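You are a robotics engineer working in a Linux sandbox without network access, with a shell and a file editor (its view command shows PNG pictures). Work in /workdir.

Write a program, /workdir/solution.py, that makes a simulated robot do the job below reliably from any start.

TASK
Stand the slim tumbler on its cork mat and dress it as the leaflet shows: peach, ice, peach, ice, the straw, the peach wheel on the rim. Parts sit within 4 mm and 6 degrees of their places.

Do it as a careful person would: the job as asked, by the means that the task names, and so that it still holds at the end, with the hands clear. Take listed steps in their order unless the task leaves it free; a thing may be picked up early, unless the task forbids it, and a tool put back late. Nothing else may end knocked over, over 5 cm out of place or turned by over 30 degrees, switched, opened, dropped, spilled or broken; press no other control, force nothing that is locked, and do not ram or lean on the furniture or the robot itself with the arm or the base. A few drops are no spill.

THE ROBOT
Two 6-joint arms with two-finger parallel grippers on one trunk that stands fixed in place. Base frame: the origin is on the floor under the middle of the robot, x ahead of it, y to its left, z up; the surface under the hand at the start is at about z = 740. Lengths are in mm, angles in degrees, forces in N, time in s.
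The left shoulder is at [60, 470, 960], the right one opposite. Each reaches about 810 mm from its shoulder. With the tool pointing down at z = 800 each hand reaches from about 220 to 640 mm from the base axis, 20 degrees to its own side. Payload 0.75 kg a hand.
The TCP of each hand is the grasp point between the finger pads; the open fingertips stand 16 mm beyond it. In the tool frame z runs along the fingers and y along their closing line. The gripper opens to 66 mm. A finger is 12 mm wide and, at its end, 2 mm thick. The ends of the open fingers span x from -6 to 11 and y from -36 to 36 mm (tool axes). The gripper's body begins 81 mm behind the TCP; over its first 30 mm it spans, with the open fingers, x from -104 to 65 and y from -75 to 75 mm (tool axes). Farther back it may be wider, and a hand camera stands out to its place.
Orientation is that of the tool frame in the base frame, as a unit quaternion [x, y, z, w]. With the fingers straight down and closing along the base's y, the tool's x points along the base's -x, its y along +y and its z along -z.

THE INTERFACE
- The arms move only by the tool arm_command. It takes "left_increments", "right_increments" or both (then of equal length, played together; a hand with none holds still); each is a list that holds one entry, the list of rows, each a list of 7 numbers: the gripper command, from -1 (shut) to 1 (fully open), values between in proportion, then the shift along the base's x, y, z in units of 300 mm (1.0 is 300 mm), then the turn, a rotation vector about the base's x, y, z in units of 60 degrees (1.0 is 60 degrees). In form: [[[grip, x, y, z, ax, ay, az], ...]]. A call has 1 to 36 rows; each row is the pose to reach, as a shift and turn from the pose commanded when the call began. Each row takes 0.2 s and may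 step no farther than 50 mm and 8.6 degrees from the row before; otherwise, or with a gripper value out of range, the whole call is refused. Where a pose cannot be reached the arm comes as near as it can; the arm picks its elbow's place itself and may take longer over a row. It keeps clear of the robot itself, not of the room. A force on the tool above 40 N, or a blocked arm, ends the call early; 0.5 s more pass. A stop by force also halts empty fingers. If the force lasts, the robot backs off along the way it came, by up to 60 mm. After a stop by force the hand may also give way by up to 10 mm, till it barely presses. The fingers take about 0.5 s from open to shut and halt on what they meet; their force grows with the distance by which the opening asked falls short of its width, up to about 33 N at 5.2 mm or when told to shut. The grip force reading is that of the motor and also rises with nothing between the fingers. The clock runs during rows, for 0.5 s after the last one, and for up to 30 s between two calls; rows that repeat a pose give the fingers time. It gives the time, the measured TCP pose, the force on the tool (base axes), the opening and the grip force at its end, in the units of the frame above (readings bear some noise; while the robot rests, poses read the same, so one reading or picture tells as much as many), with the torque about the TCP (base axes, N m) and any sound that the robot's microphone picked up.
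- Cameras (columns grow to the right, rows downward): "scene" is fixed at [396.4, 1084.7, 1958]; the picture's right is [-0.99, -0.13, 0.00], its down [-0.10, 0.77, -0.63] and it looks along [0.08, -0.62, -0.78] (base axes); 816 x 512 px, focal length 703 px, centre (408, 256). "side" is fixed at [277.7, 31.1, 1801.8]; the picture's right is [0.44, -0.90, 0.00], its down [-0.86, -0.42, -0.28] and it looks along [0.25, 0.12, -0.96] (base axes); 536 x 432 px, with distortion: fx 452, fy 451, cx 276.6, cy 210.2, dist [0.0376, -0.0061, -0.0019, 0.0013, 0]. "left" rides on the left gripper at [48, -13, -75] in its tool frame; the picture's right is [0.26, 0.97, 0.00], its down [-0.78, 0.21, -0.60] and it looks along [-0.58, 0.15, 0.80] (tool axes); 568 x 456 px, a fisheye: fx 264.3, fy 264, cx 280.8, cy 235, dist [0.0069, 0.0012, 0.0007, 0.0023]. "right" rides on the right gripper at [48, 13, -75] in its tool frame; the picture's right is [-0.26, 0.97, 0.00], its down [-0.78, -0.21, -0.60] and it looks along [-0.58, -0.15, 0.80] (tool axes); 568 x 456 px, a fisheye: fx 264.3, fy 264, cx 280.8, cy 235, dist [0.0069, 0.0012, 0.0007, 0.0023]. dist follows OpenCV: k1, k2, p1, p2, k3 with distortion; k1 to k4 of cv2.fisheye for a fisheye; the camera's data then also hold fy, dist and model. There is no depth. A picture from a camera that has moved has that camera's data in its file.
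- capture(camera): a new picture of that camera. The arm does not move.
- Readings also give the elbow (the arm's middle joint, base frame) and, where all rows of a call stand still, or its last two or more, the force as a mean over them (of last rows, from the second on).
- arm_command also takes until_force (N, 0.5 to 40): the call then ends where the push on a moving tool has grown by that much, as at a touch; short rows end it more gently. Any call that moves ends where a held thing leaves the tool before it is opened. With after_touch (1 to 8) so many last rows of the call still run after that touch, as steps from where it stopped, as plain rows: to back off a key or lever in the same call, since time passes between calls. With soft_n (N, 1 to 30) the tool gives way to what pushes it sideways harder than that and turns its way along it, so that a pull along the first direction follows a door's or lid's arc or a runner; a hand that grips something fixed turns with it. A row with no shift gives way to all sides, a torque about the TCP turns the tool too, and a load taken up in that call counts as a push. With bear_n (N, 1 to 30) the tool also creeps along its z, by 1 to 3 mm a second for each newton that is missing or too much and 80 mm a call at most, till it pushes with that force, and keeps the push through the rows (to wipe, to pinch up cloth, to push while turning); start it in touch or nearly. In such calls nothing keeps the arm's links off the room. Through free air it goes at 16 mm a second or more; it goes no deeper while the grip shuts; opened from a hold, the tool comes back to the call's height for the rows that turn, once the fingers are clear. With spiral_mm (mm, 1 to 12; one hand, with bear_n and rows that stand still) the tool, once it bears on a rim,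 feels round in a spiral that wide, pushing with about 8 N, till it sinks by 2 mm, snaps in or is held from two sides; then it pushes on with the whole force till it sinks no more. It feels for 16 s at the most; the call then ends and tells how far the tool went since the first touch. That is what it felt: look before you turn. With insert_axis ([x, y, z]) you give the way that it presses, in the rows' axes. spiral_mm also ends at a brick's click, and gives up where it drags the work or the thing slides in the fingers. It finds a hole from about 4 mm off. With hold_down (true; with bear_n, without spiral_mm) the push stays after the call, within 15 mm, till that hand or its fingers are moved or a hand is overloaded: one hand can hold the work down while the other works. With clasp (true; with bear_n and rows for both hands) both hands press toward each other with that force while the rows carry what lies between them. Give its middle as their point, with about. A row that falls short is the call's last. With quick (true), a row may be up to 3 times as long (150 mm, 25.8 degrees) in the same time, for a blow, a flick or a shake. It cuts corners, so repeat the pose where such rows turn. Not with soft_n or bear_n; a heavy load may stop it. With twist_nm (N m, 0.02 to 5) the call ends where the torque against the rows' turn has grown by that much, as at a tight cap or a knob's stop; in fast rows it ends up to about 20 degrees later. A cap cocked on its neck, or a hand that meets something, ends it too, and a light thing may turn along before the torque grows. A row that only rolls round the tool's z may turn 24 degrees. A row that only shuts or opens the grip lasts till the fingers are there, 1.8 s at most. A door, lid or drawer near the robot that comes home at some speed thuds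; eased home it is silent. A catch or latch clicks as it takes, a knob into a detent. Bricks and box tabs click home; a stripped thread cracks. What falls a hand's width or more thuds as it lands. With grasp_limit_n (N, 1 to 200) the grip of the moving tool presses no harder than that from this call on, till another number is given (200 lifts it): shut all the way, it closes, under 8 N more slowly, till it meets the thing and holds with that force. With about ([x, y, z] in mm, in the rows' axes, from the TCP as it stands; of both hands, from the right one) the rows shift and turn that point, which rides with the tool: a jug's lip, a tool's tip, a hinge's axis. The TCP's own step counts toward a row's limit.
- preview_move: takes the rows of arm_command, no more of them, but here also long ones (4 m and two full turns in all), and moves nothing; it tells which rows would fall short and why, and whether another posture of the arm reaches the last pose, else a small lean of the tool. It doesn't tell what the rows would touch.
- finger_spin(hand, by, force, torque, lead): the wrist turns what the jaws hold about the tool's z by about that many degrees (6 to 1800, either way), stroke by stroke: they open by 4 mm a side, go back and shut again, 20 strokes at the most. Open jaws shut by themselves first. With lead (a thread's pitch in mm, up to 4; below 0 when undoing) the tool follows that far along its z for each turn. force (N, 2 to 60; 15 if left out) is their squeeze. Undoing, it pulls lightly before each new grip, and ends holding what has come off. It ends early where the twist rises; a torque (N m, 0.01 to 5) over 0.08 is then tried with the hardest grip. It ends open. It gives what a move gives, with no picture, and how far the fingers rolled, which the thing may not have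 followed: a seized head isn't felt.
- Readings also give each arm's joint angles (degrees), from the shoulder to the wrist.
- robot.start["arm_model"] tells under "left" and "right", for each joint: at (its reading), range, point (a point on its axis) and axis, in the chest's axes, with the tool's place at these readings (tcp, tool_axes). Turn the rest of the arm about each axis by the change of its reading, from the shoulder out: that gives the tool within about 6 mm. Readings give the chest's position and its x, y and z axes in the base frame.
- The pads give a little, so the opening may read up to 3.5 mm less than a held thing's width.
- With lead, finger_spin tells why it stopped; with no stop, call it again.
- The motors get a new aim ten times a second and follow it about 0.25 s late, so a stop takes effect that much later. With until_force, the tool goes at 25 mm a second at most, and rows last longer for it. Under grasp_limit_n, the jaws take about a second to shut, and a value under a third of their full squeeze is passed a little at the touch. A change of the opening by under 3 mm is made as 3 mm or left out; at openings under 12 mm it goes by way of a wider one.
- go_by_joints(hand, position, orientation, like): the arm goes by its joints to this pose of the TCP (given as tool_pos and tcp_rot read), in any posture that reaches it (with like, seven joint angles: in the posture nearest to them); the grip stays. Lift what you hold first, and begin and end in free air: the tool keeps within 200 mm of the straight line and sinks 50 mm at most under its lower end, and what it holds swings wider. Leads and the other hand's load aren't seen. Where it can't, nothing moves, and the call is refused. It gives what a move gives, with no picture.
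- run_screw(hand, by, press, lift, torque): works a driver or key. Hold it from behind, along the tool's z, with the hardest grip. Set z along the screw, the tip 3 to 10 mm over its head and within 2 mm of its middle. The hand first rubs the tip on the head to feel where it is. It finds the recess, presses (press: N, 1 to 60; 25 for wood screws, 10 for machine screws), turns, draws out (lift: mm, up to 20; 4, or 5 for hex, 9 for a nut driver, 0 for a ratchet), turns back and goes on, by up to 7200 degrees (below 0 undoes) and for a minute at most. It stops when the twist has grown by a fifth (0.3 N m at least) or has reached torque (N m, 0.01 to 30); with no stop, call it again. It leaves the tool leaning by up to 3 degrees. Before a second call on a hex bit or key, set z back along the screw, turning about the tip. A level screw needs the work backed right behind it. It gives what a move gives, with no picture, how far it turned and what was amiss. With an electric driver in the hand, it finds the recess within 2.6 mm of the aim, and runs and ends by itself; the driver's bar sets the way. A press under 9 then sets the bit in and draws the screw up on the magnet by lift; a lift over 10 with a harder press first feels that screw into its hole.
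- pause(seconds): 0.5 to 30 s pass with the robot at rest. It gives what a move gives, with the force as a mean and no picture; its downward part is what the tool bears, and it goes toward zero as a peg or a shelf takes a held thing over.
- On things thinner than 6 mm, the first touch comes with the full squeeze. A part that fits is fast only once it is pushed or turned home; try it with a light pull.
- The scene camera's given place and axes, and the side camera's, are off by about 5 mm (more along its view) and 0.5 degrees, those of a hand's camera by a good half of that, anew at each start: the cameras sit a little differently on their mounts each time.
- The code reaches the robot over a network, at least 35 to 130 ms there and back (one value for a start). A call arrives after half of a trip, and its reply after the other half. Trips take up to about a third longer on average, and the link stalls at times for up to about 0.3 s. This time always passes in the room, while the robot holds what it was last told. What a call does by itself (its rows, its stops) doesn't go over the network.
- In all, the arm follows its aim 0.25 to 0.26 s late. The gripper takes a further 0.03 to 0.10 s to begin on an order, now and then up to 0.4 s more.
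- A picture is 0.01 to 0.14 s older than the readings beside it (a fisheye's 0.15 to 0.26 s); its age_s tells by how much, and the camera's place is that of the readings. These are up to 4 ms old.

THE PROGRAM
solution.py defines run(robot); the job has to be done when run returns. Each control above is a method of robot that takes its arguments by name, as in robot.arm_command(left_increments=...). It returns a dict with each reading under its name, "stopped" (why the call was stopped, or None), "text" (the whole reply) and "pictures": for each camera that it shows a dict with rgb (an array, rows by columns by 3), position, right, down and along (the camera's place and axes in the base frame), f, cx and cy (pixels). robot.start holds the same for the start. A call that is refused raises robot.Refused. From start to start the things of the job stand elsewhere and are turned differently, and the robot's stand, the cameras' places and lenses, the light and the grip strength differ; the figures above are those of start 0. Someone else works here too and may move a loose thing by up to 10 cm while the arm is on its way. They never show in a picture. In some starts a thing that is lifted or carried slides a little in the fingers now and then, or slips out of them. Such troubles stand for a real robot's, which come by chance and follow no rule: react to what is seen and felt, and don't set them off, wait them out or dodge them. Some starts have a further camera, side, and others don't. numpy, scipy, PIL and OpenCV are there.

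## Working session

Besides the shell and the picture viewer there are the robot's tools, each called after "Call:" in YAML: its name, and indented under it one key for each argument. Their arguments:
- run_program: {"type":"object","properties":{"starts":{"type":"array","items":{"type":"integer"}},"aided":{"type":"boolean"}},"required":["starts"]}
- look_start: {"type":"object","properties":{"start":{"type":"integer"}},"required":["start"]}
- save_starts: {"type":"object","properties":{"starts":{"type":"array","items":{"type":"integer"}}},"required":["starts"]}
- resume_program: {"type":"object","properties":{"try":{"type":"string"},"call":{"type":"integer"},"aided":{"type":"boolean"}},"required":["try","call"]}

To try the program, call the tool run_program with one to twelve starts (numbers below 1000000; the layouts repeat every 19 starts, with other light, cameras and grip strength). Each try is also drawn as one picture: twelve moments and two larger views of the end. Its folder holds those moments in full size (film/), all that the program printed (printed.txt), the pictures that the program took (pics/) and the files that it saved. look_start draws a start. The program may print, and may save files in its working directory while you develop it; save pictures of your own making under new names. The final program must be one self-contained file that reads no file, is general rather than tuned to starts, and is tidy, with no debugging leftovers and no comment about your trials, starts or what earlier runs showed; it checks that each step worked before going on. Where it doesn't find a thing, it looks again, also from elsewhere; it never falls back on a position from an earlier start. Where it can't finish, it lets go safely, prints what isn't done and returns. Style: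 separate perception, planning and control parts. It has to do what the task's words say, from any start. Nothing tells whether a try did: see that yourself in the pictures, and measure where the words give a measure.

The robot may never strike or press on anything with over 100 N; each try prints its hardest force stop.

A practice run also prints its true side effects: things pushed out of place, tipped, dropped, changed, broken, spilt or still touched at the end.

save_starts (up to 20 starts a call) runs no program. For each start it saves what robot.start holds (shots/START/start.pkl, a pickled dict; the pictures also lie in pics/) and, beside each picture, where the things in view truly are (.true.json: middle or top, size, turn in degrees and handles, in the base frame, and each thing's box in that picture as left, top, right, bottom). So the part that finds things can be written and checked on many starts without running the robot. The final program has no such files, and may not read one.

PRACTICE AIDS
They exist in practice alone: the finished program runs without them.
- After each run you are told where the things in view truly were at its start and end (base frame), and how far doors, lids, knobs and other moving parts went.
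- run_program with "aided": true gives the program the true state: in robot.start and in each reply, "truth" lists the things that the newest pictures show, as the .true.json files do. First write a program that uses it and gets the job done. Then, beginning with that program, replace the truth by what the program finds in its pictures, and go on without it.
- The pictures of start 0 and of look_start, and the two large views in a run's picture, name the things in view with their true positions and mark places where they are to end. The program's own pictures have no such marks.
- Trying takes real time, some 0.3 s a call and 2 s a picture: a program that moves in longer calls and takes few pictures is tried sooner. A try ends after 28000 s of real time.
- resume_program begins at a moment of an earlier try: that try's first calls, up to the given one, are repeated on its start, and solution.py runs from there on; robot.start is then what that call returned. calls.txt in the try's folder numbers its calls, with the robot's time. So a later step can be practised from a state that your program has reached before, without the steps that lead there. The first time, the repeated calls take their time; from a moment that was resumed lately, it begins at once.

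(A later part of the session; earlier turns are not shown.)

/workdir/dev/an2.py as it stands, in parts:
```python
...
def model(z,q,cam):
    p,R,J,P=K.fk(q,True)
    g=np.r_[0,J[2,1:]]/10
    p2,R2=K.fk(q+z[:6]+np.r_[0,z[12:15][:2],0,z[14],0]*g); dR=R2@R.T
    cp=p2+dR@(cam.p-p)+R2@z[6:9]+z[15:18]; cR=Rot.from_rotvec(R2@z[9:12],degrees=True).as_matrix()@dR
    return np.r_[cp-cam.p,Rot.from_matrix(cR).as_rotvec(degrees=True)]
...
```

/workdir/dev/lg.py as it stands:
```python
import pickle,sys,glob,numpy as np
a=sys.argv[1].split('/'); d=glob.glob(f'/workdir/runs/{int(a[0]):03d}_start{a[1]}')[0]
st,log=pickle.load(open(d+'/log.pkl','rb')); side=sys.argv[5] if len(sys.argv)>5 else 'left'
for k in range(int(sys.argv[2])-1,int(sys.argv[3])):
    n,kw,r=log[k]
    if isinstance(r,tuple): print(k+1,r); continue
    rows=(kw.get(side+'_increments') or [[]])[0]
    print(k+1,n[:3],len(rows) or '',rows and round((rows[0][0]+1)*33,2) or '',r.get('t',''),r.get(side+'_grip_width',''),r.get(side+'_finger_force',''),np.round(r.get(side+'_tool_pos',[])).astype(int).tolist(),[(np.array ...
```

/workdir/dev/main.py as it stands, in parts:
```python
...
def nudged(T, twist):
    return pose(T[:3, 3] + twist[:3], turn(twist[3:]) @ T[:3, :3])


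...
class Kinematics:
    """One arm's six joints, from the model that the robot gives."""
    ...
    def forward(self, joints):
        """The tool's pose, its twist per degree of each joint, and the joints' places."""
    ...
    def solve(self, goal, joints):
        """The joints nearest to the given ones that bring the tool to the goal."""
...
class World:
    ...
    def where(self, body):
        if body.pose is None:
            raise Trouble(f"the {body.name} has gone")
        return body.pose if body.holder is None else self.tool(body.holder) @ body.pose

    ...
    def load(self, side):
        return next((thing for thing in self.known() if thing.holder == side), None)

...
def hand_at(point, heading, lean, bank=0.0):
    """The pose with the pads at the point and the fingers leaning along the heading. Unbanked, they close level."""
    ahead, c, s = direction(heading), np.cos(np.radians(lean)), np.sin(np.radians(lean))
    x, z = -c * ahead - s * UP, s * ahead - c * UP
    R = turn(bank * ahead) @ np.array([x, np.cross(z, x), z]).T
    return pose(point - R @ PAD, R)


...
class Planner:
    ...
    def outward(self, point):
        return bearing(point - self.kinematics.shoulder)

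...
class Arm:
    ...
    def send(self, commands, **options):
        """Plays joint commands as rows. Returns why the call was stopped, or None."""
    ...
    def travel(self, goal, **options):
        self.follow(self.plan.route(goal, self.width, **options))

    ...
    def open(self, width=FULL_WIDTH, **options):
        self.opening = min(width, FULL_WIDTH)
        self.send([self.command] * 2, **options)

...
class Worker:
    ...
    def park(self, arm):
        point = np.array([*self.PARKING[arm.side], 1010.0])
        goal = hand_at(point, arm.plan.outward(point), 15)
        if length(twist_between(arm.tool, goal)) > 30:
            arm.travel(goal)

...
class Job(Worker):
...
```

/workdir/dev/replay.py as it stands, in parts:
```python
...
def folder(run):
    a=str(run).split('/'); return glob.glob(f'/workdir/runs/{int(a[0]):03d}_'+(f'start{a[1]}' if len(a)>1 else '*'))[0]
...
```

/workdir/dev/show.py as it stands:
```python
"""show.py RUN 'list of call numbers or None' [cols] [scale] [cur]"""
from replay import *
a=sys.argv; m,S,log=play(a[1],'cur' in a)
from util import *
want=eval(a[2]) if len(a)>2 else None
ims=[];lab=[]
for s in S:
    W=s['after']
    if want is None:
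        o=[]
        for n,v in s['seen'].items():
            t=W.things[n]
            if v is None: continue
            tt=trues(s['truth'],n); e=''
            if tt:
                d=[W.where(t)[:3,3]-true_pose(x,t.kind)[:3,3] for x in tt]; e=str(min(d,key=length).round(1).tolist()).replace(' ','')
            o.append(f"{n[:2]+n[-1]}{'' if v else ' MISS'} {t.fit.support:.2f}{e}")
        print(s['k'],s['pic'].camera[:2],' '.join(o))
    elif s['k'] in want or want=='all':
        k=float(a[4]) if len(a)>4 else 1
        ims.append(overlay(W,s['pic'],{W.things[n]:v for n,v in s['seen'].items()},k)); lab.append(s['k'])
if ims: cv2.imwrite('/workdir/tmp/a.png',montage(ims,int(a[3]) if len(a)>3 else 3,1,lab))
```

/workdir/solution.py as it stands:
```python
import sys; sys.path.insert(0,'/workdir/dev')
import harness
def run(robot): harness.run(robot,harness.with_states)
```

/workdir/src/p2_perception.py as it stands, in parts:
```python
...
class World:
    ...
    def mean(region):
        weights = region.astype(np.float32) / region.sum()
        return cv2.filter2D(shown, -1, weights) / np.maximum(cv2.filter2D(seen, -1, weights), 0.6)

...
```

```bash
cd /workdir/dev && cat > t41.py <<'E'
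"""joint commands vs readings, straight from a log"""
import sys,pickle,glob,numpy as np
import main as m
from replay import folder
np.set_printoptions(precision=2,suppress=True,linewidth=200,sign=' ')
def trace(run,side='left'):
    st,log=pickle.load(open(folder(run)+'/log.pkl','rb'))
    K=m.Kinematics(st,side); q=np.array(st[side+'_joint angles'])[K.JOINTS]; c=q.copy(); out=[]
    for k,(n,kw,r) in enumerate(log):
        if n!='arm_command' or isinstance(r,tuple) or side+'_increments' not in kw: continue
        rows=kw[side+'_increments'][0]; T=K.forward(c)[0]; c0=c
        for row in rows: c=K.solve(m.nudged(T,np.array(row[1:])*([300]*3+[60]*3)),c)
        q0=q; q=np.array(r[side+'_joint angles'])[K.JOINTS]
        if r['stopped']: c=q.copy()
        out.append((k+1,len(rows),c-c0,q-q0,c-q,q))
    return out
if __name__=='__main__':
    for k,n,dc,dq,e,q in trace(sys.argv[1]):
        if int(sys.argv[2])<=k<=int(sys.argv[3]): print(k,n,'dc',dc,'dq',dq.round(1),'e',e)
E
python t41.py 62/34 432 452; python t41.py 62/35 455 470
```

```text
432 28 dc [-20.86 -13.61  -1.28 -35.12   2.53  93.26] dq [-20.5 -14.7  -0.6 -36.2   1.   94.1] e [ 0.06 -1.11 -0.7  -0.17  0.62  0.18]
434 8 dc [-0.3   3.27  1.28  1.1  -0.95 -0.36] dq [-0.4  2.   1.   1.3 -0.8 -0.4] e [ 0.15  0.16 -0.43 -0.37  0.47  0.22]
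435 2 dc [ 0.13 -1.9   0.51 -0.71 -0.12  0.46] dq [ 0.  -0.1  0.  -0.9  0.   0.2] e [ 0.28 -1.64  0.09 -0.17  0.36  0.48]
436 2 dc [ 0.12 -0.29  0.41  0.67 -0.11 -0.14] dq [ 0.4  0.   0.1  0.   0.1  0.4] e [ 0.   -1.93  0.4   0.5   0.15 -0.06]
437 2 dc [-0.54 -0.21  0.33  0.4  -0.21 -0.49] dq [-0.3 -0.3  0.4  0.6 -0.1 -0.4] e [-0.24 -1.84  0.32  0.3   0.04 -0.14]
438 2 dc [-0.04  0.72 -0.12 -0.36 -0.29 -0.03] dq [-0.2  0.   0.7  0.  -0.9  0. ] e [-0.07 -1.13 -0.49 -0.06  0.65 -0.18]
439 2 dc [ 0.3   0.89 -0.96 -0.09  1.08 -0.03] dq [ 0.  -0.1 -0.4 -0.1  1.2 -0.3] e [ 0.23 -0.14 -1.06 -0.05  0.52  0.09]
440 2 dc [ 0.12  0.06 -0.29 -0.05 -0.93  0.57] dq [ 0.2  0.1 -0.8  0.  -0.3  0.3] e [ 0.15 -0.18 -0.55 -0.1  -0.11  0.36]
441 2 dc [-0.17  0.05  0.82 -0.09 -0.24  0.01] dq [ 0.   0.   0.1  0.1 -0.4  0. ] e [-0.02 -0.13  0.17 -0.29  0.05  0.38]
443 3 dc [-0.13  0.21  0.12 -0.03  0.69 -0.27] dq [ 0.   0.   0.7 -0.3  0.1  0. ] e [-0.15  0.09 -0.41 -0.02  0.65  0.11]
444 2 dc [-0.05  0.1  -0.67  0.39  0.14  0.28] dq [ 0.   0.  -0.2  0.2  0.4  0.4] e [-0.2   0.19 -0.89  0.17  0.39 -0.01]
445 2 dc [-0.05  0.01 -0.07 -0.03 -0.68 -0.64] dq [-0.1  0.   0.   0.3 -0.4 -0.6] e [-0.15  0.2  -0.96 -0.16  0.11 -0.05]
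447 5 dc [-0.01  0.69  1.67 -0.52 -1.95  0.75] dq [ 0.   0.5  0.7 -0.5 -2.1  0.5] e [-0.16  0.39  0.02 -0.18  0.25  0.2 ]
448 2 dc [-0.02 -0.21  1.02  0.38 -0.18 -0.29] dq [ 0.   0.   1.2  0.1 -0.5  0. ] e [-0.18  0.18 -0.16  0.1   0.57 -0.09]
450 4 dc [-0.03  0.79  0.67 -0.07 -0.77  0.47] dq [-0.1  0.4  0.8 -0.1 -0.8  0.4] e [-0.11  0.57 -0.29  0.14  0.6  -0.02]
452 4 dc [ 0.02  0.33  0.33  0.08 -0.64  0.04] dq [ 0.   0.3  0.2  0.  -0.4 -0.1] e [-0.09  0.6  -0.16  0.21  0.36  0.12]
455 2 dc [ 0.29 -0.17 -0.1   0.13 -0.07  0.61] dq [ 0.  -0.5  0.  -0.1 -0.6  0.8] e [-0.05 -1.32 -0.38  0.21  0.38 -0.17]
456 2 dc [ 0.06  1.71 -0.09  0.42  0.93 -0.79] dq [ 0.   0.1  0.1  0.5  0.6 -0.6] e [ 0.    0.3  -0.57  0.13  0.71 -0.37]
458 3 dc [ 0.06  0.3  -0.08 -0.57 -0.51  0.41] dq [ 0.   0.3  0.  -0.5 -0.3  0.3] e [ 0.06  0.3  -0.65  0.07  0.5  -0.25]
459 2 dc [ 0.08  0.03 -0.12  0.36  0.53 -0.01] dq [ 0.1  0.   0.   0.4  0.4  0.1] e [ 0.04  0.33 -0.78  0.03  0.63 -0.37]
460 2 dc [ 0.02 -1.4  -0.1  -0.53 -0.73  0.02] dq [ 0.1  0.   0.  -0.4 -0.4 -0.3] e [-0.03 -1.07 -0.88 -0.11  0.3  -0.05]
462 5 dc [-0.31  2.01  1.78 -0.12 -2.23  0.6 ] dq [-0.1  0.4  1.2 -0.1 -2.1  0.2] e [-0.24  0.54 -0.3  -0.12  0.16  0.35]
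463 2 dc [-0.01  0.28  0.2  -0.03  0.22  0.51] dq [ 0.   0.5  0.1 -0.2  0.   0.9] e [-0.26  0.32 -0.2   0.05  0.38 -0.04]
464 2 dc [-0.01 -1.56  0.2   0.42  0.03 -0.65] dq [-0.1  0.   0.   0.5  0.2 -0.6] e [-0.16 -1.24 -0.   -0.03  0.21 -0.09]
466 4 dc [ 0.25  1.65  1.16 -0.6  -1.93  0.54] dq [ 0.   0.3  1.2 -0.6 -1.8  0.2] e [ 0.09  0.11 -0.05 -0.03  0.08  0.25]
467 2 dc [ 0.07  0.05 -0.39  0.49  0.66  0.12] dq [ 0.   0.   0.3  0.4  0.3  0.2] e [ 0.16  0.16 -0.73  0.06  0.44  0.17]
468 2 dc [ 0.02 -1.41 -0.21 -0.45 -0.57 -0.28] dq [ 0.2  0.  -0.1 -0.5 -0.3  0. ] e [-0.03 -1.24 -0.85  0.11  0.17 -0.11]
469 2 dc [-0.35  0.32 -0.33  0.55  0.61 -0.03] dq [-0.2  0.  -0.4  0.6  0.5 -0.1] e [-0.18 -0.93 -0.77  0.06  0.29 -0.04]
470 2 dc [-0.01 -0.34  0.46 -0.52 -0.84 -0.  ] dq [ 0.   0.   0.  -0.4 -0.4  0. ] e [-0.19 -1.27 -0.31 -0.06 -0.16 -0.04]
```

```bash
cd /workdir/dev && cat > t42.py <<'E'
from t41 import *
import pickle
A=[]
for run in ['62/20','62/33','62/34','62/35','61/24','61/27','61/28','61/32']:
    tr=trace(run); A.append(tr)
    z=np.array([dq for k,n,dc,dq,e,q in tr if abs(dc).max()<1e-3])
    print(run,len(z),'still calls: frac moved >0.15',(abs(z)>0.15).mean(0),'max',abs(z).max(0))
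pickle.dump(A,open('../tmp/tr.pkl','wb'))
E
python t42.py; ls; sed -n 1,40p ../runs/014_start0/solution.py
```

```text
62/20 70 still calls: frac moved >0.15 [ 0.01  0.03  0.09  0.41  0.24  0.33] max [ 0.2  0.2  0.5  0.6  0.9  0.9]
62/33 44 still calls: frac moved >0.15 [ 0.02  0.05  0.09  0.23  0.18  0.14] max [ 0.2  0.3  0.4  0.5  0.6  0.6]
62/34 53 still calls: frac moved >0.15 [ 0.    0.06  0.13  0.23  0.13  0.26] max [ 0.1  0.2  0.4  0.5  0.5  0.6]
62/35 55 still calls: frac moved >0.15 [ 0.    0.04  0.09  0.22  0.25  0.18] max [ 0.1  0.2  0.6  0.5  0.8  0.4]
61/24 44 still calls: frac moved >0.15 [ 0.    0.11  0.09  0.11  0.18  0.16] max [ 0.1  0.5  0.9  0.6  1.   0.8]
61/27 38 still calls: frac moved >0.15 [ 0.03  0.13  0.16  0.39  0.24  0.32] max [ 0.2  0.3  0.3  0.9  0.6  0.9]
61/28 56 still calls: frac moved >0.15 [ 0.    0.05  0.12  0.11  0.16  0.23] max [ 0.1  0.2  0.4  0.6  0.6  0.8]
61/32 134 still calls: frac moved >0.15 [ 0.01  0.05  0.07  0.09  0.19  0.13] max [ 0.2  0.4  0.7  0.7  0.8  0.6]
__pycache__
an1.py
an2.py
an3.py
an4.py
an5.py
an6.py
an7.py
an8.py
build.py
crop.py
dr.py
drops.py
e1.py
e10.py
e2.py
e3.py
e4.py
e5.py
e6.py
e7.py
e70.py
e8.py
e9.py
ed.py
edge.py
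exp1.py
exp2.py
exp3.py
exp4.py
feas.py
fin.py
fr.py
fr2.py
geo.py
gh.py
harness.py
ho.py
ice1.py
ice2.py
ice3.py
ice4.py
ices.py
jaw.txt
jumps.py
kin.py
lg.py
main.py
montage.py
mot.py
pinches.py
plotD.py
replay.py
res.sh
shapes.py
show.py
showlog.py
sm.sh
sth2.py
sthist.py
stub.py
t1.py
t10.py
t11.py
t12.py
t13.py
t14.py
t2.py
t20.py
t21.py
t22.py
t23.py
t3.py
t30.py
t31.py
t32.py
t33.py
t34.py
t35.py
t36.py
t37.py
t38.py
t39.py
t4.py
t40.py
t41.py
t42.py
t5.py
t6.py
t7.py
t8.py
t9.py
thick.py
topview.py
tr.py
util.py
w1.py
wh.py
x_ask.py
x_creep.py
x_ice.py
x_jaw.py
x_straw.py
x_wedge.py
x_wheel.py
import sys; sys.path.insert(0,'/workdir/dev')
from exp2 import run
```

```bash
cd /workdir/dev && cat > t43.py <<'E'
import pickle,numpy as np,collections
np.set_printoptions(precision=2,suppress=True,linewidth=200,sign=' ')
A=pickle.load(open('../tmp/tr.pkl','rb'))
R=collections.defaultdict(list)
for tr in A:
    n=0
    for i,(k,rows,dc,dq,e,q) in enumerate(tr):
        if abs(dc).max()<1e-3:
            n+=1; R[min(n,4)].append(dq)
            if n==1: R['after%d'%min(tr[i-1][1],4)].append(dq)
        else: n=0
for n,v in sorted(R.items(),key=str): v=np.array(v); print(n,len(v),'rms',np.sqrt((v**2).mean(0)),'frac',(abs(v)>0.15).mean(0))
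E
python t43.py; python t41.py 62/34 398 414; python dev/lg.py 2>/dev/null; cd ..; python dev/lg.py 62/34 399 412 wheel | cut -c1-60
```

```text
after2 117 rms [ 0.05  0.1   0.17  0.22  0.28  0.23] frac [ 0.02  0.12  0.18  0.39  0.35  0.34]
after3 8 rms [ 0.    0.04  0.06  0.22  0.04  0.25] frac [ 0.    0.    0.    0.12  0.    0.12]
after4 78 rms [ 0.05  0.12  0.16  0.17  0.19  0.22] frac [ 0.01  0.18  0.28  0.24  0.29  0.33]
1 203 rms [ 0.05  0.11  0.16  0.2   0.24  0.23] frac [ 0.01  0.14  0.21  0.33  0.32  0.33]
2 99 rms [ 0.04  0.04  0.07  0.15  0.1   0.15] frac [ 0.01  0.01  0.03  0.13  0.1   0.13]
3 36 rms [ 0.02  0.05  0.04  0.05  0.11  0.06] frac [ 0.    0.    0.    0.03  0.17  0.06]
4 156 rms [ 0.02  0.03  0.05  0.1   0.1   0.12] frac [ 0.    0.    0.01  0.13  0.11  0.13]
399 34 dc [  30.35    6.86  -18.57   20.27   13.54 -142.91] dq [  29.5    7.1  -19.3   21.9   14.3 -143.5] e [ 0.32 -1.11  1.43 -0.6  -1.51 -0.54]
400 6 dc [  0.     2.04  16.02   2.03 -16.84  -7.04] dq [  0.    1.9  15.4   1.9 -16.4  -7.9] e [ 0.32 -0.97  2.05 -0.47 -1.95  0.32]
402 2 dc [ 0.  0.  0.  0.  0.  0.] dq [ 0.   0.   0.2  0.1 -0.1  0.2] e [ 0.32 -0.97  1.85 -0.57 -1.85  0.12]
403 2 dc [ 0.  0.  0.  0.  0.  0.] dq [ 0.   0.   0.4  0.  -0.5  0. ] e [ 0.32 -0.97  1.45 -0.57 -1.35  0.12]
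404 2 dc [ 0.  0.  0.  0.  0.  0.] dq [ 0.   0.   0.   0.1  0.   0. ] e [ 0.32 -0.97  1.45 -0.67 -1.35  0.12]
405 2 dc [ 0.  0.  0.  0.  0.  0.] dq [ 0.   0.   0.   0.   0.  -0.1] e [ 0.32 -0.97  1.45 -0.67 -1.35  0.22]
406 2 dc [ 0.  0.  0.  0.  0.  0.] dq [ 0.  0.  0.  0.  0.  0.] e [ 0.32 -0.97  1.45 -0.67 -1.35  0.22]
407 2 dc [ 0.  0.  0.  0.  0.  0.] dq [ 0.   0.   0.1  0.1  0.   0. ] e [ 0.32 -0.97  1.35 -0.77 -1.35  0.22]
408 2 dc [ 0.  0.  0.  0.  0.  0.] dq [ 0.   0.   0.   0.   0.  -0.2] e [ 0.32 -0.97  1.35 -0.77 -1.35  0.42]
409 2 dc [ 0.  0.  0.  0.  0.  0.] dq [ 0.   0.   0.  -0.2 -0.1  0.3] e [ 0.32 -0.97  1.35 -0.57 -1.25  0.12]
410 2 dc [ 0.  0.  0.  0.  0.  0.] dq [ 0.   0.   0.   0.   0.  -0.1] e [ 0.32 -0.97  1.35 -0.57 -1.25  0.22]
411 5 dc [ 0.57  1.91  3.94 -1.06 -5.59 -0.89] dq [ 0.3  1.1  4.8 -0.6 -5.5 -1. ] e [ 0.59 -0.15  0.49 -1.03 -1.33  0.33]
413 4 dc [ 0.17  2.47  0.67  0.92 -2.97 -1.37] dq [ 0.2  2.4  0.6  0.5 -2.8 -1.4] e [ 0.57 -0.08  0.56 -0.61 -1.5   0.36]
414 2 dc [ 0.1   0.11 -0.45 -0.36 -0.1   0.35] dq [ 0.   0.1  0.   0.1 -0.3 -0.1] e [ 0.67 -0.07  0.11 -1.08 -1.3   0.81]
399 arm 34 66.0 503.4 65.8 0.0 [425, 16, 1001] [([425, 10, 7
400 arm 6 66.0 505.2 65.8 0.0 [429, 12, 903] [([425, 10, 786
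401 cap      [] [([425, 10, 786], 0)]  
402 arm 2 16.0 506.6 15.4 0.0 [428, 13, 902] [([425, 10, 786
403 arm 2 8.0 507.6 7.0 0.0 [429, 12, 900] [([425, 10, 786],
404 arm 2 16.0 509.6 16.2 0.0 [428, 12, 900] [([425, 10, 786
405 arm 2 8.0 510.8 8.1 0.1 [428, 12, 900] [([425, 10, 786],
406 arm 2 16.0 512.0 16.2 0.0 [428, 12, 900] [([425, 10, 786
407 arm 2 8.0 513.2 8.4 0.1 [428, 12, 900] [([425, 10, 786],
408 arm 2 16.0 514.5 16.2 0.0 [428, 12, 900] [([425, 10, 786
409 arm 2 8.0 515.7 8.7 0.1 [429, 13, 900] [([425, 10, 786],
410 arm 2 16.0 516.7 15.7 0.0 [429, 13, 900] [([425, 10, 786
411 arm 5 30.0 518.4 29.6 0.0 [426, 18, 863] [([425, 10, 786
412 cap      [] [([425, 10, 786], 0)]  
```

```bash
cd /workdir/dev && python show.py 62/34 "[446,449,451,456]" 2 1 && python show.py 62/34 None | tail -12 | cut -c1-220
```

```text
433 le gls 1.00[1.3,-2.5,1.0] pan 1.00[3.8,-0.9,-0.3] whl 0.87[1.0,-2.1,0.8] stw 0.50[0.4,-2.8,0.9]
442 le gls 1.00[1.3,-2.5,1.0] pan 1.00[3.8,-1.0,-0.3] whl 0.92[1.2,-2.8,0.5] stw 0.58[0.4,-2.8,0.9]
446 le gls 1.00[1.3,-2.5,1.0] pan 1.00[3.8,-1.0,-0.3] whl 0.90[1.2,-2.3,0.6] stw 0.60[0.5,-2.8,0.9]
449 le gls 0.90[1.3,-2.5,1.1] pan 1.00[3.8,-0.9,-0.4] stw 0.57[0.4,-2.8,1.0]
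451 le gls 0.85[1.3,-2.5,1.1] pan 1.00[3.9,-0.9,-0.4]
456 le gls 0.96[1.3,-2.5,1.1] pan 1.00[3.9,-0.9,-0.4] whl MISS 0.31[-168.9,-7.1,145.4]
458 le gls 0.96[1.3,-2.5,1.1] pan 1.00[3.9,-0.9,-0.4]
460 le mat 0.98[1.5,-2.8,1.4] bod 0.99[1.4,-0.7,-0.1] std 1.00[-1.7,-2.5,-0.2]
462 le mat 1.00[1.4,-2.8,1.3] bod 0.98[1.3,-0.8,-0.1] pan 0.68 std 1.00[-1.8,-2.5,-0.2]
464 le bod 0.91[1.2,-0.9,-0.1] std 0.98[-1.8,-2.6,-0.2]
466 le mat 1.00[1.4,-2.8,1.3] gls 0.93[1.2,-2.6,1.0] pan 1.00[3.9,-1.1,-0.3]
470 sc mat 0.74[1.4,-2.8,1.2] gls 0.95[1.1,-2.6,1.0] bod 0.97 pan 0.94[3.9,-1.2,-0.2] std 0.96[-1.8,-2.8,-0.2] whl MISS 0.46[-11.6,-3.3,11.0]
```

View /workdir/tmp/a.png

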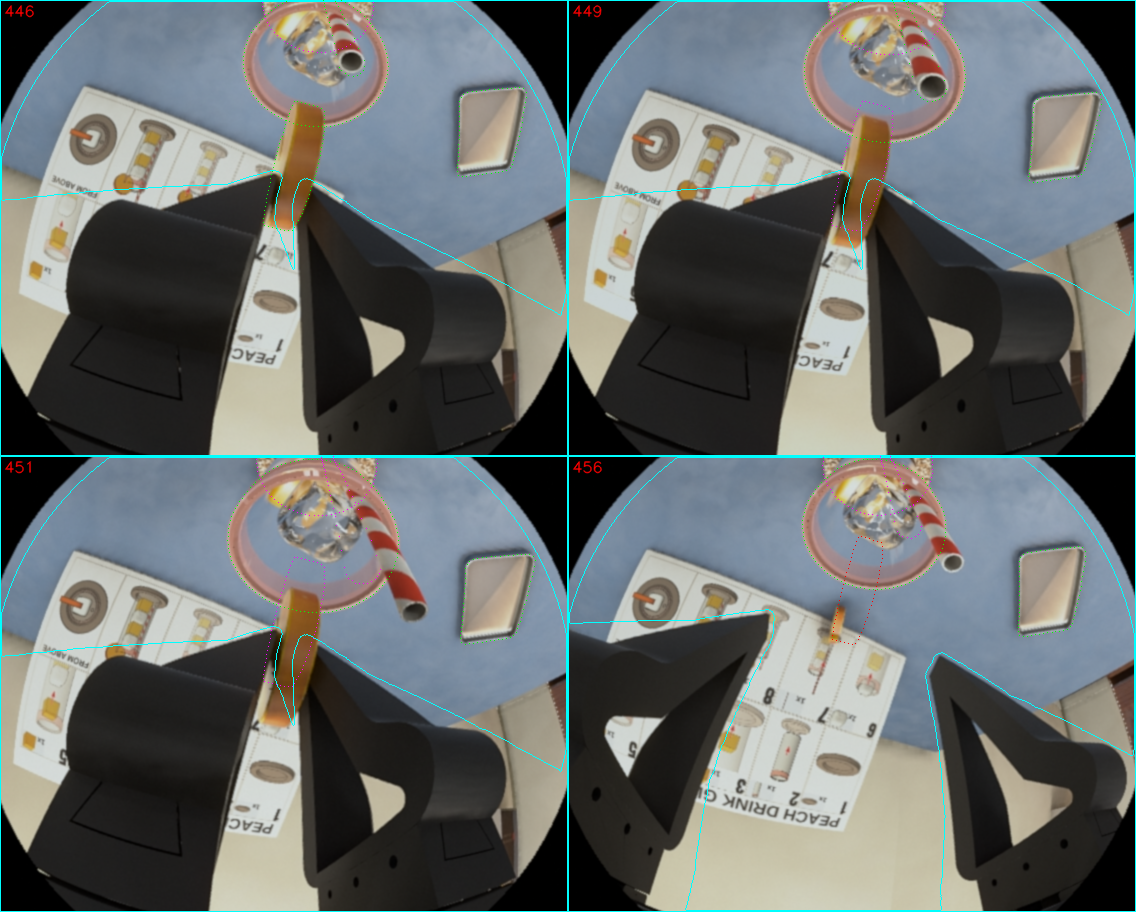

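```bash
cd /workdir/dev && cat > t44.py <<'E'
import pickle,numpy as np
np.set_printoptions(precision=2,suppress=True,linewidth=200,sign=' ')
A=pickle.load(open('../tmp/tr.pkl','rb'))
P=[];N=[];Q=[];R=[]
for tr in A:
    for a,b in zip(tr,tr[1:]):
        if abs(b[2]).max()<1e-3 and abs(a[2]).max()>0.05: P.append(a[2]);Q.append(a[3]);N.append(b[3]);R.append(a[1])
P,N,Q,R=map(np.array,(P,N,Q,R))
for sel,name in ((R==2,'short'),(R>2,'long')):
    print(name,sel.sum(),'mean next*sign(dc)',(N*np.sign(P))[sel].mean(0),'rms',np.sqrt((N[sel]**2).mean(0)))
    print(np.corrcoef(N[sel].T))
# short calls: regress dq on dc and previous dc
for j in range(6):
    X=[];Y=[]
    for tr in A:
        for z,a,b in zip(tr,tr[1:],tr[2:]):
            if b[1]==2 and a[1]==2 and abs(b[2]).max()>0.05 and abs(a[2]).max()>0.05:
                X.append([b[2][j],a[2][j],a[3][j]]);Y.append(b[3][j])
    X,Y=np.array(X),np.array(Y); w=np.linalg.lstsq(X,Y,rcond=None)[0]
    print(j,len(Y),w,'rms dq',Y.std().round(2),'res',(Y-X@w).std().round(2))
E
python t44.py; cat exp2.py | head -50
```

```text
short 117 mean next*sign(dc) [ 0.02  0.06  0.07  0.08  0.14  0.07] rms [ 0.05  0.1   0.17  0.22  0.28  0.23]
[[ 1.   -0.12  0.19 -0.38 -0.2   0.37]
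 [-0.12  1.   -0.58 -0.01  0.27 -0.03]
 [ 0.19 -0.58  1.    0.03 -0.4   0.1 ]
 [-0.38 -0.01  0.03  1.   -0.18 -0.66]
 [-0.2   0.27 -0.4  -0.18  1.   -0.01]
 [ 0.37 -0.03  0.1  -0.66 -0.01  1.  ]]
long 86 mean next*sign(dc) [ 0.02  0.07  0.09  0.03  0.06  0.06] rms [ 0.04  0.12  0.15  0.18  0.18  0.23]
[[ 1.   -0.18 -0.06 -0.32  0.14  0.15]
 [-0.18  1.   -0.23 -0.02  0.28  0.04]
 [-0.06 -0.23  1.    0.06 -0.61  0.05]
 [-0.32 -0.02  0.06  1.   -0.08 -0.79]
 [ 0.14  0.28 -0.61 -0.08  1.    0.03]
 [ 0.15  0.04  0.05 -0.79  0.03  1.  ]]
0 823 [ 0.38  0.21  0.02] rms dq 0.12 res 0.09
1 823 [ 0.08  0.08  0.14] rms dq 0.17 res 0.14
2 823 [ 0.6   0.27  0.1 ] rms dq 0.37 res 0.22
3 823 [ 0.82  0.44 -0.24] rms dq 0.45 res 0.22
4 823 [ 0.83  0.44 -0.23] rms dq 0.58 res 0.26
5 823 [ 0.88  0.48 -0.23] rms dq 0.52 res 0.26
import harness
from main import *
out=[]
def entry(robot):
    job=Job(robot); job.survey(); W=job.world; arm=job.left
    def tr(key,near=None):
        T=[t for t in robot.capture(camera='left')['truth'] if any(k in t['name'] for k in key.split(',')) and (near is None or length(np.array(t['centre'][:2])-near[:2])<70)]
        return ' | '.join(f"{t['name'].split()[0]} {t['centre']} y{t['yaw']} t{t['tilt']} {t['foot_top_z']}".replace('.0','') for t in sorted(T,key=lambda t:t['centre'][2]))
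    wheel=job.wheel; job.find(wheel)
    T=W.where(wheel); ch=lambda: arm.plan.choose([(0,W.where(wheel)@hand_at(12*UP,f,20)) for f in (0,180)],34,[wheel],rise=40)
    job.take(arm,wheel,ch,Grip(2,34,7,13)); out.append(f"wheel w {arm.width} ff {[l[2].get('left_finger_force') for l in robot.log[-3:]]}"); G=arm.tool
    arm.rise(35,8); out.append(tr('wheel')); arm.slide(G,5); job.let_go(arm,[2]*6,14); arm.rise(50); out.append(tr('wheel'))
    spot=job.place(job.mat)*[1,1,0]+[-115,10,TABLE]; z=0
    for name in ('peach 1','ice 1','peach 2','ice 2'):
        th=job.things[name]; job.find(th); grip=Grip(3,44,PEACH_SIDE,10) if th.kind is PEACH else Grip(6,52,ICE_SIDE,13)
        ch=lambda: arm.plan.choose([(0,hand_at(job.place(th)+4*UP,bearing(W.where(th)[:3,0])+q,18)) for q in (0,90,180,270)],grip.opening,[th])
        job.take(arm,th,ch,grip); w=arm.width; ff=robot.log[-1][2]['left_finger_force']; arm.rise(45); job.check_load(arm)
        h=29 if th.kind is PEACH else 34; G=holding(th.pose,pose(spot+(z+h/2+2.5)*UP),-20); z+=h-1
        arm.travel(shifted(G,150*UP-z*UP)); arm.slide(shifted(G,15*UP)); arm.settle(shifted(G,15*UP)); arm.slide(G,4); arm.settle(G,down=2.5)
        out.append(f'{name} w {w} ff {ff} held '+tr('piece,ice b',spot))
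        arm.open(arm.width+6); W.lose(th); job.done.add(th); arm.open(); arm.rise(150-z,10); robot.pause(seconds=3); out.append('   after '+tr('piece,ice b',spot))
def run(robot):
    harness.QUIET=True; harness.run(robot,entry); print('\n'.join(out))
```

```bash
cd /workdir/dev && cat > x_fric.py <<'E'
import harness, pickle
from main import *
def entry(robot):
    job=Job(robot); job.park(job.right); arm=job.left; rng=np.random.default_rng(1); out=[]
    p=np.array([600,270,990.]); arm.travel(hand_at(p,arm.plan.outward(p),22)); c0=arm.command.copy()
    for t in range(90):
        step=rng.choice([0,.1,.2,.35,.6,1.0],6)*[0.6,1.5,1,1,1,1]
        step*=np.where(rng.random(6)<0.5+np.clip((c0-arm.command)/4,-.4,.4),1,-1)
        c=arm.command+step; qs=[]
        for rows in (2,1,1,1):
            arm.send([c]*rows); qs.append(arm.model.kinematics.solve(arm.model.reading,arm.model.joints))
        out.append((c,np.array(qs)))
    pickle.dump(out,open('fric.pkl','wb'))
def run(robot): harness.QUIET=True; harness.run(robot,entry)
E
cd .. && printf "import sys; sys.path.insert(0,'/workdir/dev')\nfrom x_fric import run\n" > solution.py
```

```text
(no output)
```

Call:
run_program:
  starts: [34,33,24]
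  aided: true

```text
start 34: the program ran to its end; ended at 315 s after 362 calls; force stops 0; side effects: none; picture: runs/063_start34/film.png
truly, at the start (base frame, mm): rimmed cork mat middle [584.0, 268.0, 745.0], turned -120.0 degrees; slim sugared tumbler middle [531.0, 385.0, 820.0], turned -138.0 degrees; peach piece middle [423.0, 118.0, 764.0], turned -90.0 degrees; ice block middle [657.0, 535.0, 760.0], turned -133.0 degrees; peach piece middle [462.0, 64.0, 764.0], turned -110.0 degrees; ice block middle [610.0, 499.0, 760.0], turned -147.0 degrees; peach wheel middle [425.0, 10.0, 786.0], turned -102.0 degrees; striped straw middle [475.0, -150.0, 841.0], turned -138.0 degrees; wooden straw stand middle [474.0, -148.0, 765.0], turned -138.0 degrees; garnish board middle [435.0, 59.0, 761.0], turned -102.0 degrees; steel ice pan middle [636.0, 516.0, 746.0], turned -141.0 degrees
truly, at the end (base frame, mm): rimmed cork mat middle [584.0, 268.0, 745.0], turned -120.0 degrees; slim sugared tumbler middle [531.0, 385.0, 820.0], turned -138.0 degrees; peach piece middle [423.0, 118.0, 764.0], turned -90.0 degrees; ice block middle [657.0, 535.0, 760.0], turned -133.0 degrees; peach piece middle [462.0, 64.0, 764.0], turned -110.0 degrees; ice block middle [610.0, 499.0, 760.0], turned -147.0 degrees; peach wheel middle [425.0, 10.0, 786.0], turned -102.0 degrees; striped straw middle [475.0, -150.0, 841.0], turned -138.0 degrees; leaflet middle [868.0, 163.0, 873.0], turned -107.0 degrees; wooden straw stand middle [474.0, -148.0, 765.0], turned -138.0 degrees; peach cube middle [349.0, -548.0, 753.0], turned -105.0 degrees; cocktail cherry middle [396.0, -561.0, 753.0], turned -78.0 degrees; steel ice pan middle [636.0, 516.0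, 746.0], turned -141.0 degrees; garnish board middle [435.0, 59.0, 761.0], turned -102.0 degrees; square fruit dish middle [366.0, -579.0, 746.0], turned -105.0 degrees; peach cube middle [384.0, -609.0, 753.0], turned -87.0 degrees
calls 362 pics 0 cpu 1

start 33: the program ran to its end; ended at 300 s after 362 calls; force stops 0; side effects: none; picture: runs/063_start33/film.png
truly, at the start (base frame, mm): rimmed cork mat middle [592.0, 264.0, 745.0], turned -87.0 degrees; slim sugared tumbler middle [541.0, 417.0, 820.0], turned -96.0 degrees; peach piece middle [425.0, 105.0, 764.0], turned -127.0 degrees; ice block middle [592.0, 606.0, 760.0], turned -116.0 degrees; peach piece middle [425.0, 38.0, 764.0], turned -147.0 degrees; ice block middle [559.0, 556.0, 760.0], turned -130.0 degrees; peach wheel middle [363.0, 17.0, 786.0], turned -139.0 degrees; striped straw middle [525.0, -192.0, 841.0], turned -84.0 degrees; garnish board middle [401.0, 50.0, 761.0], turned -139.0 degrees; wooden straw stand middle [523.0, -190.0, 765.0], turned -84.0 degrees; steel ice pan middle [578.0, 581.0, 746.0], turned -124.0 degrees
truly, at the end (base frame, mm): rimmed cork mat middle [592.0, 264.0, 745.0], turned -87.0 degrees; slim sugared tumbler middle [541.0, 417.0, 820.0], turned -96.0 degrees; peach piece middle [425.0, 105.0, 764.0], turned -127.0 degrees; ice block middle [592.0, 606.0, 760.0], turned -116.0 degrees; peach piece middle [425.0, 38.0, 764.0], turned -147.0 degrees; ice block middle [559.0, 556.0, 760.0], turned -130.0 degrees; peach wheel middle [363.0, 17.0, 786.0], turned -139.0 degrees; striped straw middle [525.0, -192.0, 841.0], turned -84.0 degrees; wooden straw stand middle [523.0, -190.0, 765.0], turned -84.0 degrees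; leaflet middle [867.0, 157.0, 873.0], turned -105.0 degrees; peach cube middle [349.0, -549.0, 753.0], turned -105.0 degrees; cocktail cherry middle [396.0, -561.0, 753.0], turned -78.0 degrees; square fruit dish middle [366.0, -579.0, 746.0], turned -105.0 degrees; peach cube middle [383.0, -609.0, 753.0], turned -87.0 degrees; garnish board middle [401.0, 50.0, 761.0], turned -139.0 degrees; steel ice pan middle [578.0, 581.0, 746.0], turned -124.0 degrees
calls 362 pics 0 cpu 1

start 24: the program ran to its end; ended at 306 s after 363 calls; force stops 0; side effects: none; picture: runs/063_start24/film.png
truly, at the start (base frame, mm): rimmed cork mat middle [565.0, 268.0, 745.0], turned -121.0 degrees; slim sugared tumbler middle [495.0, 384.0, 820.0], turned -97.0 degrees; peach piece middle [399.0, 113.0, 764.0], turned -114.0 degrees; ice block middle [565.0, 588.0, 760.0], turned -127.0 degrees; peach piece middle [413.0, 47.0, 764.0], turned -134.0 degrees; ice block middle [523.0, 546.0, 760.0], turned -141.0 degrees; peach wheel middle [357.0, 13.0, 786.0], turned -126.0 degrees; striped straw middle [569.0, -178.0, 841.0], turned -77.0 degrees; garnish board middle [387.0, 54.0, 761.0], turned -126.0 degrees; wooden straw stand middle [566.0, -177.0, 765.0], turned -77.0 degrees; steel ice pan middle [546.0, 566.0, 746.0], turned -135.0 degrees
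truly, at the end (base frame, mm): rimmed cork mat middle [565.0, 268.0, 745.0], turned -121.0 degrees; slim sugared tumbler middle [495.0, 384.0, 820.0], turned -97.0 degrees; peach piece middle [399.0, 113.0, 764.0], turned -114.0 degrees; ice block middle [565.0, 588.0, 760.0], turned -127.0 degrees; peach piece middle [413.0, 47.0, 764.0], turned -134.0 degrees; ice block middle [523.0, 546.0, 760.0], turned -141.0 degrees; peach wheel middle [357.0, 13.0, 786.0], turned -126.0 degrees; striped straw middle [569.0, -178.0, 841.0], turned -77.0 degrees; leaflet middle [867.0, 157.0, 873.0], turned -105.0 degrees; peach cube middle [349.0, -549.0, 753.0], turned -105.0 degrees; cocktail cherry middle [396.0, -561.0, 753.0], turned -78.0 degrees; wooden straw stand middle [566.0, -177.0, 765.0], turned -77.0 degrees; square fruit dish middle [366.0, -579.0, 746.0], turned -105.0 degrees; peach cube middle [383.0, -609.0, 753.0], turned -87.0 degrees; steel ice pan middle [546.0, 566.0, 746.0], turned -135.0 degrees; garnish board middle [387.0, 54.0, 761.0], turned -126.0 degrees
calls 363 pics 0 cpu 2
```

```bash
cd /workdir/dev && cat > t45.py <<'E'
import pickle,numpy as np,glob
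np.set_printoptions(precision=2,suppress=True,linewidth=200,sign=' ')
for f in sorted(glob.glob('../runs/063_*/fric.pkl')):
    D=pickle.load(open(f,'rb')); C=np.array([c for c,q in D]); Q=np.array([q for c,q in D])
    print(f)
    print(' rms move between waits',*[np.sqrt(((Q[:,i+1]-Q[:,i])**2).mean(0)) for i in range(3)])
    for w in (0,1,3):
        o=[]
        for j in range(6):
            best=(9,)
            for b in np.arange(0,1.2,0.02):
              for off in np.median(C[:,j]-Q[:,w,j])+np.arange(-.3,.31,.03):
                pred=np.clip(Q[:-1,3,j],C[1:,j]-off-b,C[1:,j]-off+b); r=np.sqrt(((pred-Q[1:,w,j])**2).mean())
                best=min(best,(r,b))
            o.append(f'b={best[1]:.2f} r={best[0]:.2f}')
        print(' wait',w,' | '.join(o))
D=pickle.load(open('../runs/063_start34/fric.pkl','rb')); C=np.array([c for c,q in D]); Q=np.array([q for c,q in D])
for j in (2,4):
    print('joint',j)
    for t in range(20,42): print(f'{C[t,j]-C[t-1,j]:+.2f}',Q[t,:,j]-Q[t-1,3,j],'e',(C[t,j]-Q[t,3,j]).round(2))
E
python t45.py
```

```text
../runs/063_start24/fric.pkl
 rms move between waits [ 0.02  0.04  0.09  0.04  0.09  0.05] [ 0.02  0.04  0.08  0.04  0.08  0.04] [ 0.01  0.04  0.08  0.03  0.08  0.04]
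 wait 0 b=0.14 r=0.06 | b=0.92 r=0.10 | b=0.42 r=0.22 | b=0.10 r=0.12 | b=0.16 r=0.20 | b=0.20 r=0.15
 wait 1 b=0.14 r=0.05 | b=0.90 r=0.10 | b=0.38 r=0.22 | b=0.10 r=0.12 | b=0.14 r=0.20 | b=0.18 r=0.16
 wait 3 b=0.12 r=0.06 | b=0.86 r=0.10 | b=0.32 r=0.23 | b=0.10 r=0.12 | b=0.14 r=0.21 | b=0.18 r=0.16
../runs/063_start33/fric.pkl
 rms move between waits [ 0.02  0.04  0.08  0.04  0.09  0.04] [ 0.01  0.04  0.08  0.03  0.08  0.03] [ 0.01  0.04  0.07  0.03  0.07  0.03]
 wait 0 b=0.10 r=0.07 | b=0.92 r=0.11 | b=0.46 r=0.23 | b=0.12 r=0.12 | b=0.12 r=0.23 | b=0.12 r=0.13
 wait 1 b=0.10 r=0.07 | b=0.90 r=0.11 | b=0.36 r=0.23 | b=0.12 r=0.12 | b=0.10 r=0.23 | b=0.10 r=0.13
 wait 3 b=0.10 r=0.07 | b=0.88 r=0.11 | b=0.30 r=0.25 | b=0.10 r=0.12 | b=0.10 r=0.23 | b=0.12 r=0.13
../runs/063_start34/fric.pkl
 rms move between waits [ 0.02  0.05  0.08  0.06  0.09  0.05] [ 0.02  0.04  0.08  0.04  0.08  0.04] [ 0.01  0.04  0.07  0.03  0.07  0.03]
 wait 0 b=0.14 r=0.07 | b=0.88 r=0.11 | b=0.34 r=0.18 | b=0.08 r=0.15 | b=0.12 r=0.24 | b=0.12 r=0.16
 wait 1 b=0.14 r=0.07 | b=0.84 r=0.10 | b=0.30 r=0.18 | b=0.08 r=0.15 | b=0.12 r=0.24 | b=0.12 r=0.16
 wait 3 b=0.14 r=0.07 | b=0.82 r=0.11 | b=0.26 r=0.19 | b=0.08 r=0.14 | b=0.06 r=0.24 | b=0.12 r=0.15
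joint 2
+1.00 [ 0.62  0.67  0.86  0.91] e -0.05
+0.10 [ 0.13 -0.04  0.01 -0.05] e 0.1
-0.20 [ 0.    0.   -0.06 -0.08] e -0.02
-0.20 [-0.07  0.02 -0.04 -0.12] e -0.1
-1.00 [-0.37 -0.33 -0.51 -0.37] e -0.73
+1.00 [ 0.03  0.1   0.    0.11] e 0.16
+0.10 [ 0.1   0.12  0.14  0.13] e 0.13
+0.00 [-0.   -0.   -0.    0.04] e 0.09
+0.60 [ 0.26  0.37  0.42  0.48] e 0.22
+0.00 [ 0.09  0.02  0.06  0.11] e 0.11
+0.00 [-0.18 -0.23 -0.11 -0.15] e 0.26
+1.00 [ 0.89  1.02  1.06  1.22] e 0.04
-0.35 [ 0.05  0.08  0.11 -0.02] e -0.29
-0.20 [ 0.07 -0.01 -0.02 -0.05] e -0.45
-0.10 [ 0.13  0.01 -0.04 -0.08] e -0.47
-0.20 [ 0.   -0.01  0.04  0.06] e -0.73
+0.20 [-0.12  0.01  0.04  0.05] e -0.58
+0.00 [-0.08 -0.12 -0.13 -0.17] e -0.41
-1.00 [-0.63 -0.73 -0.8  -0.68] e -0.73
-0.10 [-0.29 -0.35 -0.19 -0.28] e -0.54
-0.35 [-0.38 -0.31 -0.33 -0.26] e -0.63
-1.00 [-1.12 -1.22 -1.26 -1.2 ] e -0.43
joint 4
+0.60 [ 0.93  0.89  0.69  0.65] e 0.29
+0.60 [ 0.54  0.73  0.7   0.76] e 0.12
+0.00 [ 0.11  0.11  0.15  0.16] e -0.04
-0.60 [-0.33 -0.47 -0.44 -0.38] e -0.26
+0.20 [-0.26 -0.37 -0.23 -0.42] e 0.36
+0.20 [ 0.3   0.25  0.4   0.33] e 0.23
+0.20 [ 0.12  0.12  0.12  0.14] e 0.29
-0.35 [ 0.03  0.03  0.03  0.02] e -0.08
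+0.10 [-0.15 -0.22 -0.25 -0.29] e 0.31
-0.35 [-0.12 -0.03 -0.07 -0.08] e 0.04
-0.20 [ 0.44  0.47  0.31  0.32] e -0.48
-1.00 [-1.15 -1.24 -1.28 -1.38] e -0.1
-1.00 [-1.13 -1.16 -1.2  -1.17] e 0.07
+0.35 [ 0.06  0.12  0.14  0.16] e 0.26
+1.00 [ 0.89  0.91  0.94  1.  ] e 0.26
-0.10 [-0.14 -0.26 -0.3  -0.31] e 0.47
+0.00 [ 0.3   0.25  0.21  0.19] e 0.28
+0.20 [ 0.49  0.51  0.52  0.53] e -0.06
-0.10 [-0.09 -0.02  0.02 -0.14] e -0.01
+0.60 [ 0.4   0.48  0.3   0.39] e 0.2
+0.00 [ 0.02 -0.09 -0.01 -0.12] e 0.32
+0.20 [ 0.27  0.36  0.42  0.31] e 0.21
```

```bash
cd /workdir/dev && cat > t46.py <<'E'
import pickle,numpy as np,glob
from t41 import trace
np.set_printoptions(precision=2,suppress=True,linewidth=200,sign=' ')
for s in (34,33,24):
    tr=trace(f'63/{s}'); tr=tr[-360:]
    Q=np.array([x[5] for x in tr]).reshape(90,4,6); C=np.array([x[5]+x[4] for x in tr]).reshape(90,4,6)[:,0]
    print(s,'wander',*[np.sqrt(((Q[:,i+1]-Q[:,i])**2).mean(0)) for i in range(3)])
    q=Q[:,1:].mean(1); dq=np.diff(q,axis=0); dc=np.diff(C,axis=0); e=(C-q)[:-1]; e=e-e.mean(0)
    for j in range(6):
        X=np.c_[dc,e[:,j],np.ones(len(e))]; w=np.linalg.lstsq(X,dq[:,j],rcond=None)[0]
        X2=np.c_[dc,e,np.ones(len(e))]; w2=np.linalg.lstsq(X2,dq[:,j],rcond=None)[0]
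        print('  ',j,w[:7],'res',(dq[:,j]-X@w).std().round(2),'| e:',w2[6:12],(dq[:,j]-X2@w2).std().round(2))
E
python t46.py
```

```text
34 wander [ 0.02  0.06  0.05  0.04  0.06  0.03] [ 0.02  0.03  0.04  0.01  0.02  0.  ] [ 0.    0.03  0.04  0.    0.03  0.  ]
   0 [ 0.73  0.   -0.04  0.    0.04  0.01  0.59] res 0.1 | e: [ 0.65 -0.01 -0.01 -0.07  0.03 -0.16] 0.09
   1 [-0.09  0.36 -0.02 -0.03  0.01  0.03  0.35] res 0.19 | e: [ 0.17  0.33  0.01  0.32 -0.1  -0.02] 0.18
   2 [ 0.16  0.03  0.62 -0.01  0.05  0.04  0.55] res 0.17 | e: [ 0.02  0.03  0.55 -0.04 -0.06 -0.15] 0.17
   3 [-0.05 -0.01  0.05  0.83  0.02 -0.02  0.87] res 0.13 | e: [-0.11  0.02  0.01  0.9   0.04  0.09] 0.13
   4 [-0.07 -0.02  0.02 -0.    0.81 -0.03  0.88] res 0.21 | e: [-0.06  0.06  0.07 -0.2   0.95  0.1 ] 0.2
   5 [-0.01  0.03 -0.06 -0.04 -0.01  0.81  0.71] res 0.15 | e: [-0.16  0.   -0.06 -0.16 -0.02  0.69] 0.15
33 wander [ 0.02  0.03  0.06  0.03  0.04  0.02] [ 0.02  0.03  0.04  0.01  0.03  0.  ] [ 0.02  0.03  0.04  0.01  0.02  0.  ]
   0 [ 0.82 -0.01 -0.01  0.02  0.    0.02  0.54] res 0.08 | e: [ 0.53  0.02 -0.01 -0.02 -0.03 -0.  ] 0.08
   1 [-0.09  0.34 -0.04 -0.02 -0.03  0.01  0.32] res 0.19 | e: [ 0.38  0.31  0.05  0.02  0.07 -0.03] 0.19
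   2 [ 0.05  0.08  0.6  -0.02  0.08 -0.03  0.43] res 0.19 | e: [ 0.16  0.07  0.4  -0.05 -0.19 -0.01] 0.18
   3 [-0.03 -0.01  0.02  0.82  0.06 -0.01  0.89] res 0.13 | e: [-0.14 -0.01 -0.05  0.95 -0.02  0.18] 0.12
   4 [-0.04 -0.13  0.    0.06  0.73 -0.01  0.84] res 0.18 | e: [-0.23 -0.03  0.2  -0.13  1.01 -0.13] 0.17
   5 [ 0.07  0.02 -0.03 -0.02  0.01  0.83  0.77] res 0.13 | e: [-0.17 -0.01  0.03 -0.03  0.04  0.77] 0.13
24 wander [ 0.02  0.03  0.06  0.03  0.04  0.02] [ 0.02  0.03  0.04  0.01  0.03  0.  ] [ 0.02  0.03  0.04  0.01  0.03  0.01]
   0 [ 0.72 -0.02 -0.01  0.01  0.02  0.    0.63] res 0.08 | e: [ 0.7  -0.01  0.02 -0.   -0.13 -0.07] 0.07
   1 [ 0.01  0.34 -0.01 -0.02  0.03  0.01  0.33] res 0.19 | e: [ 0.16  0.33 -0.01  0.09 -0.13 -0.02] 0.18
   2 [-0.05  0.07  0.61 -0.04  0.01 -0.06  0.41] res 0.19 | e: [ 0.04  0.07  0.42 -0.01 -0.02 -0.07] 0.19
   3 [ 0.01 -0.01 -0.    0.85  0.02  0.    0.94] res 0.12 | e: [-0.16  0.03 -0.02  0.95 -0.02  0.03] 0.12
   4 [-0.02 -0.06 -0.01  0.04  0.79  0.03  0.71] res 0.19 | e: [ 0.12  0.01  0.22 -0.09  0.85 -0.11] 0.18
   5 [-0.04  0.02 -0.03 -0.03  0.01  0.72  0.86] res 0.14 | e: [ 0.15 -0.02  0.01  0.01  0.    0.84] 0.14
```

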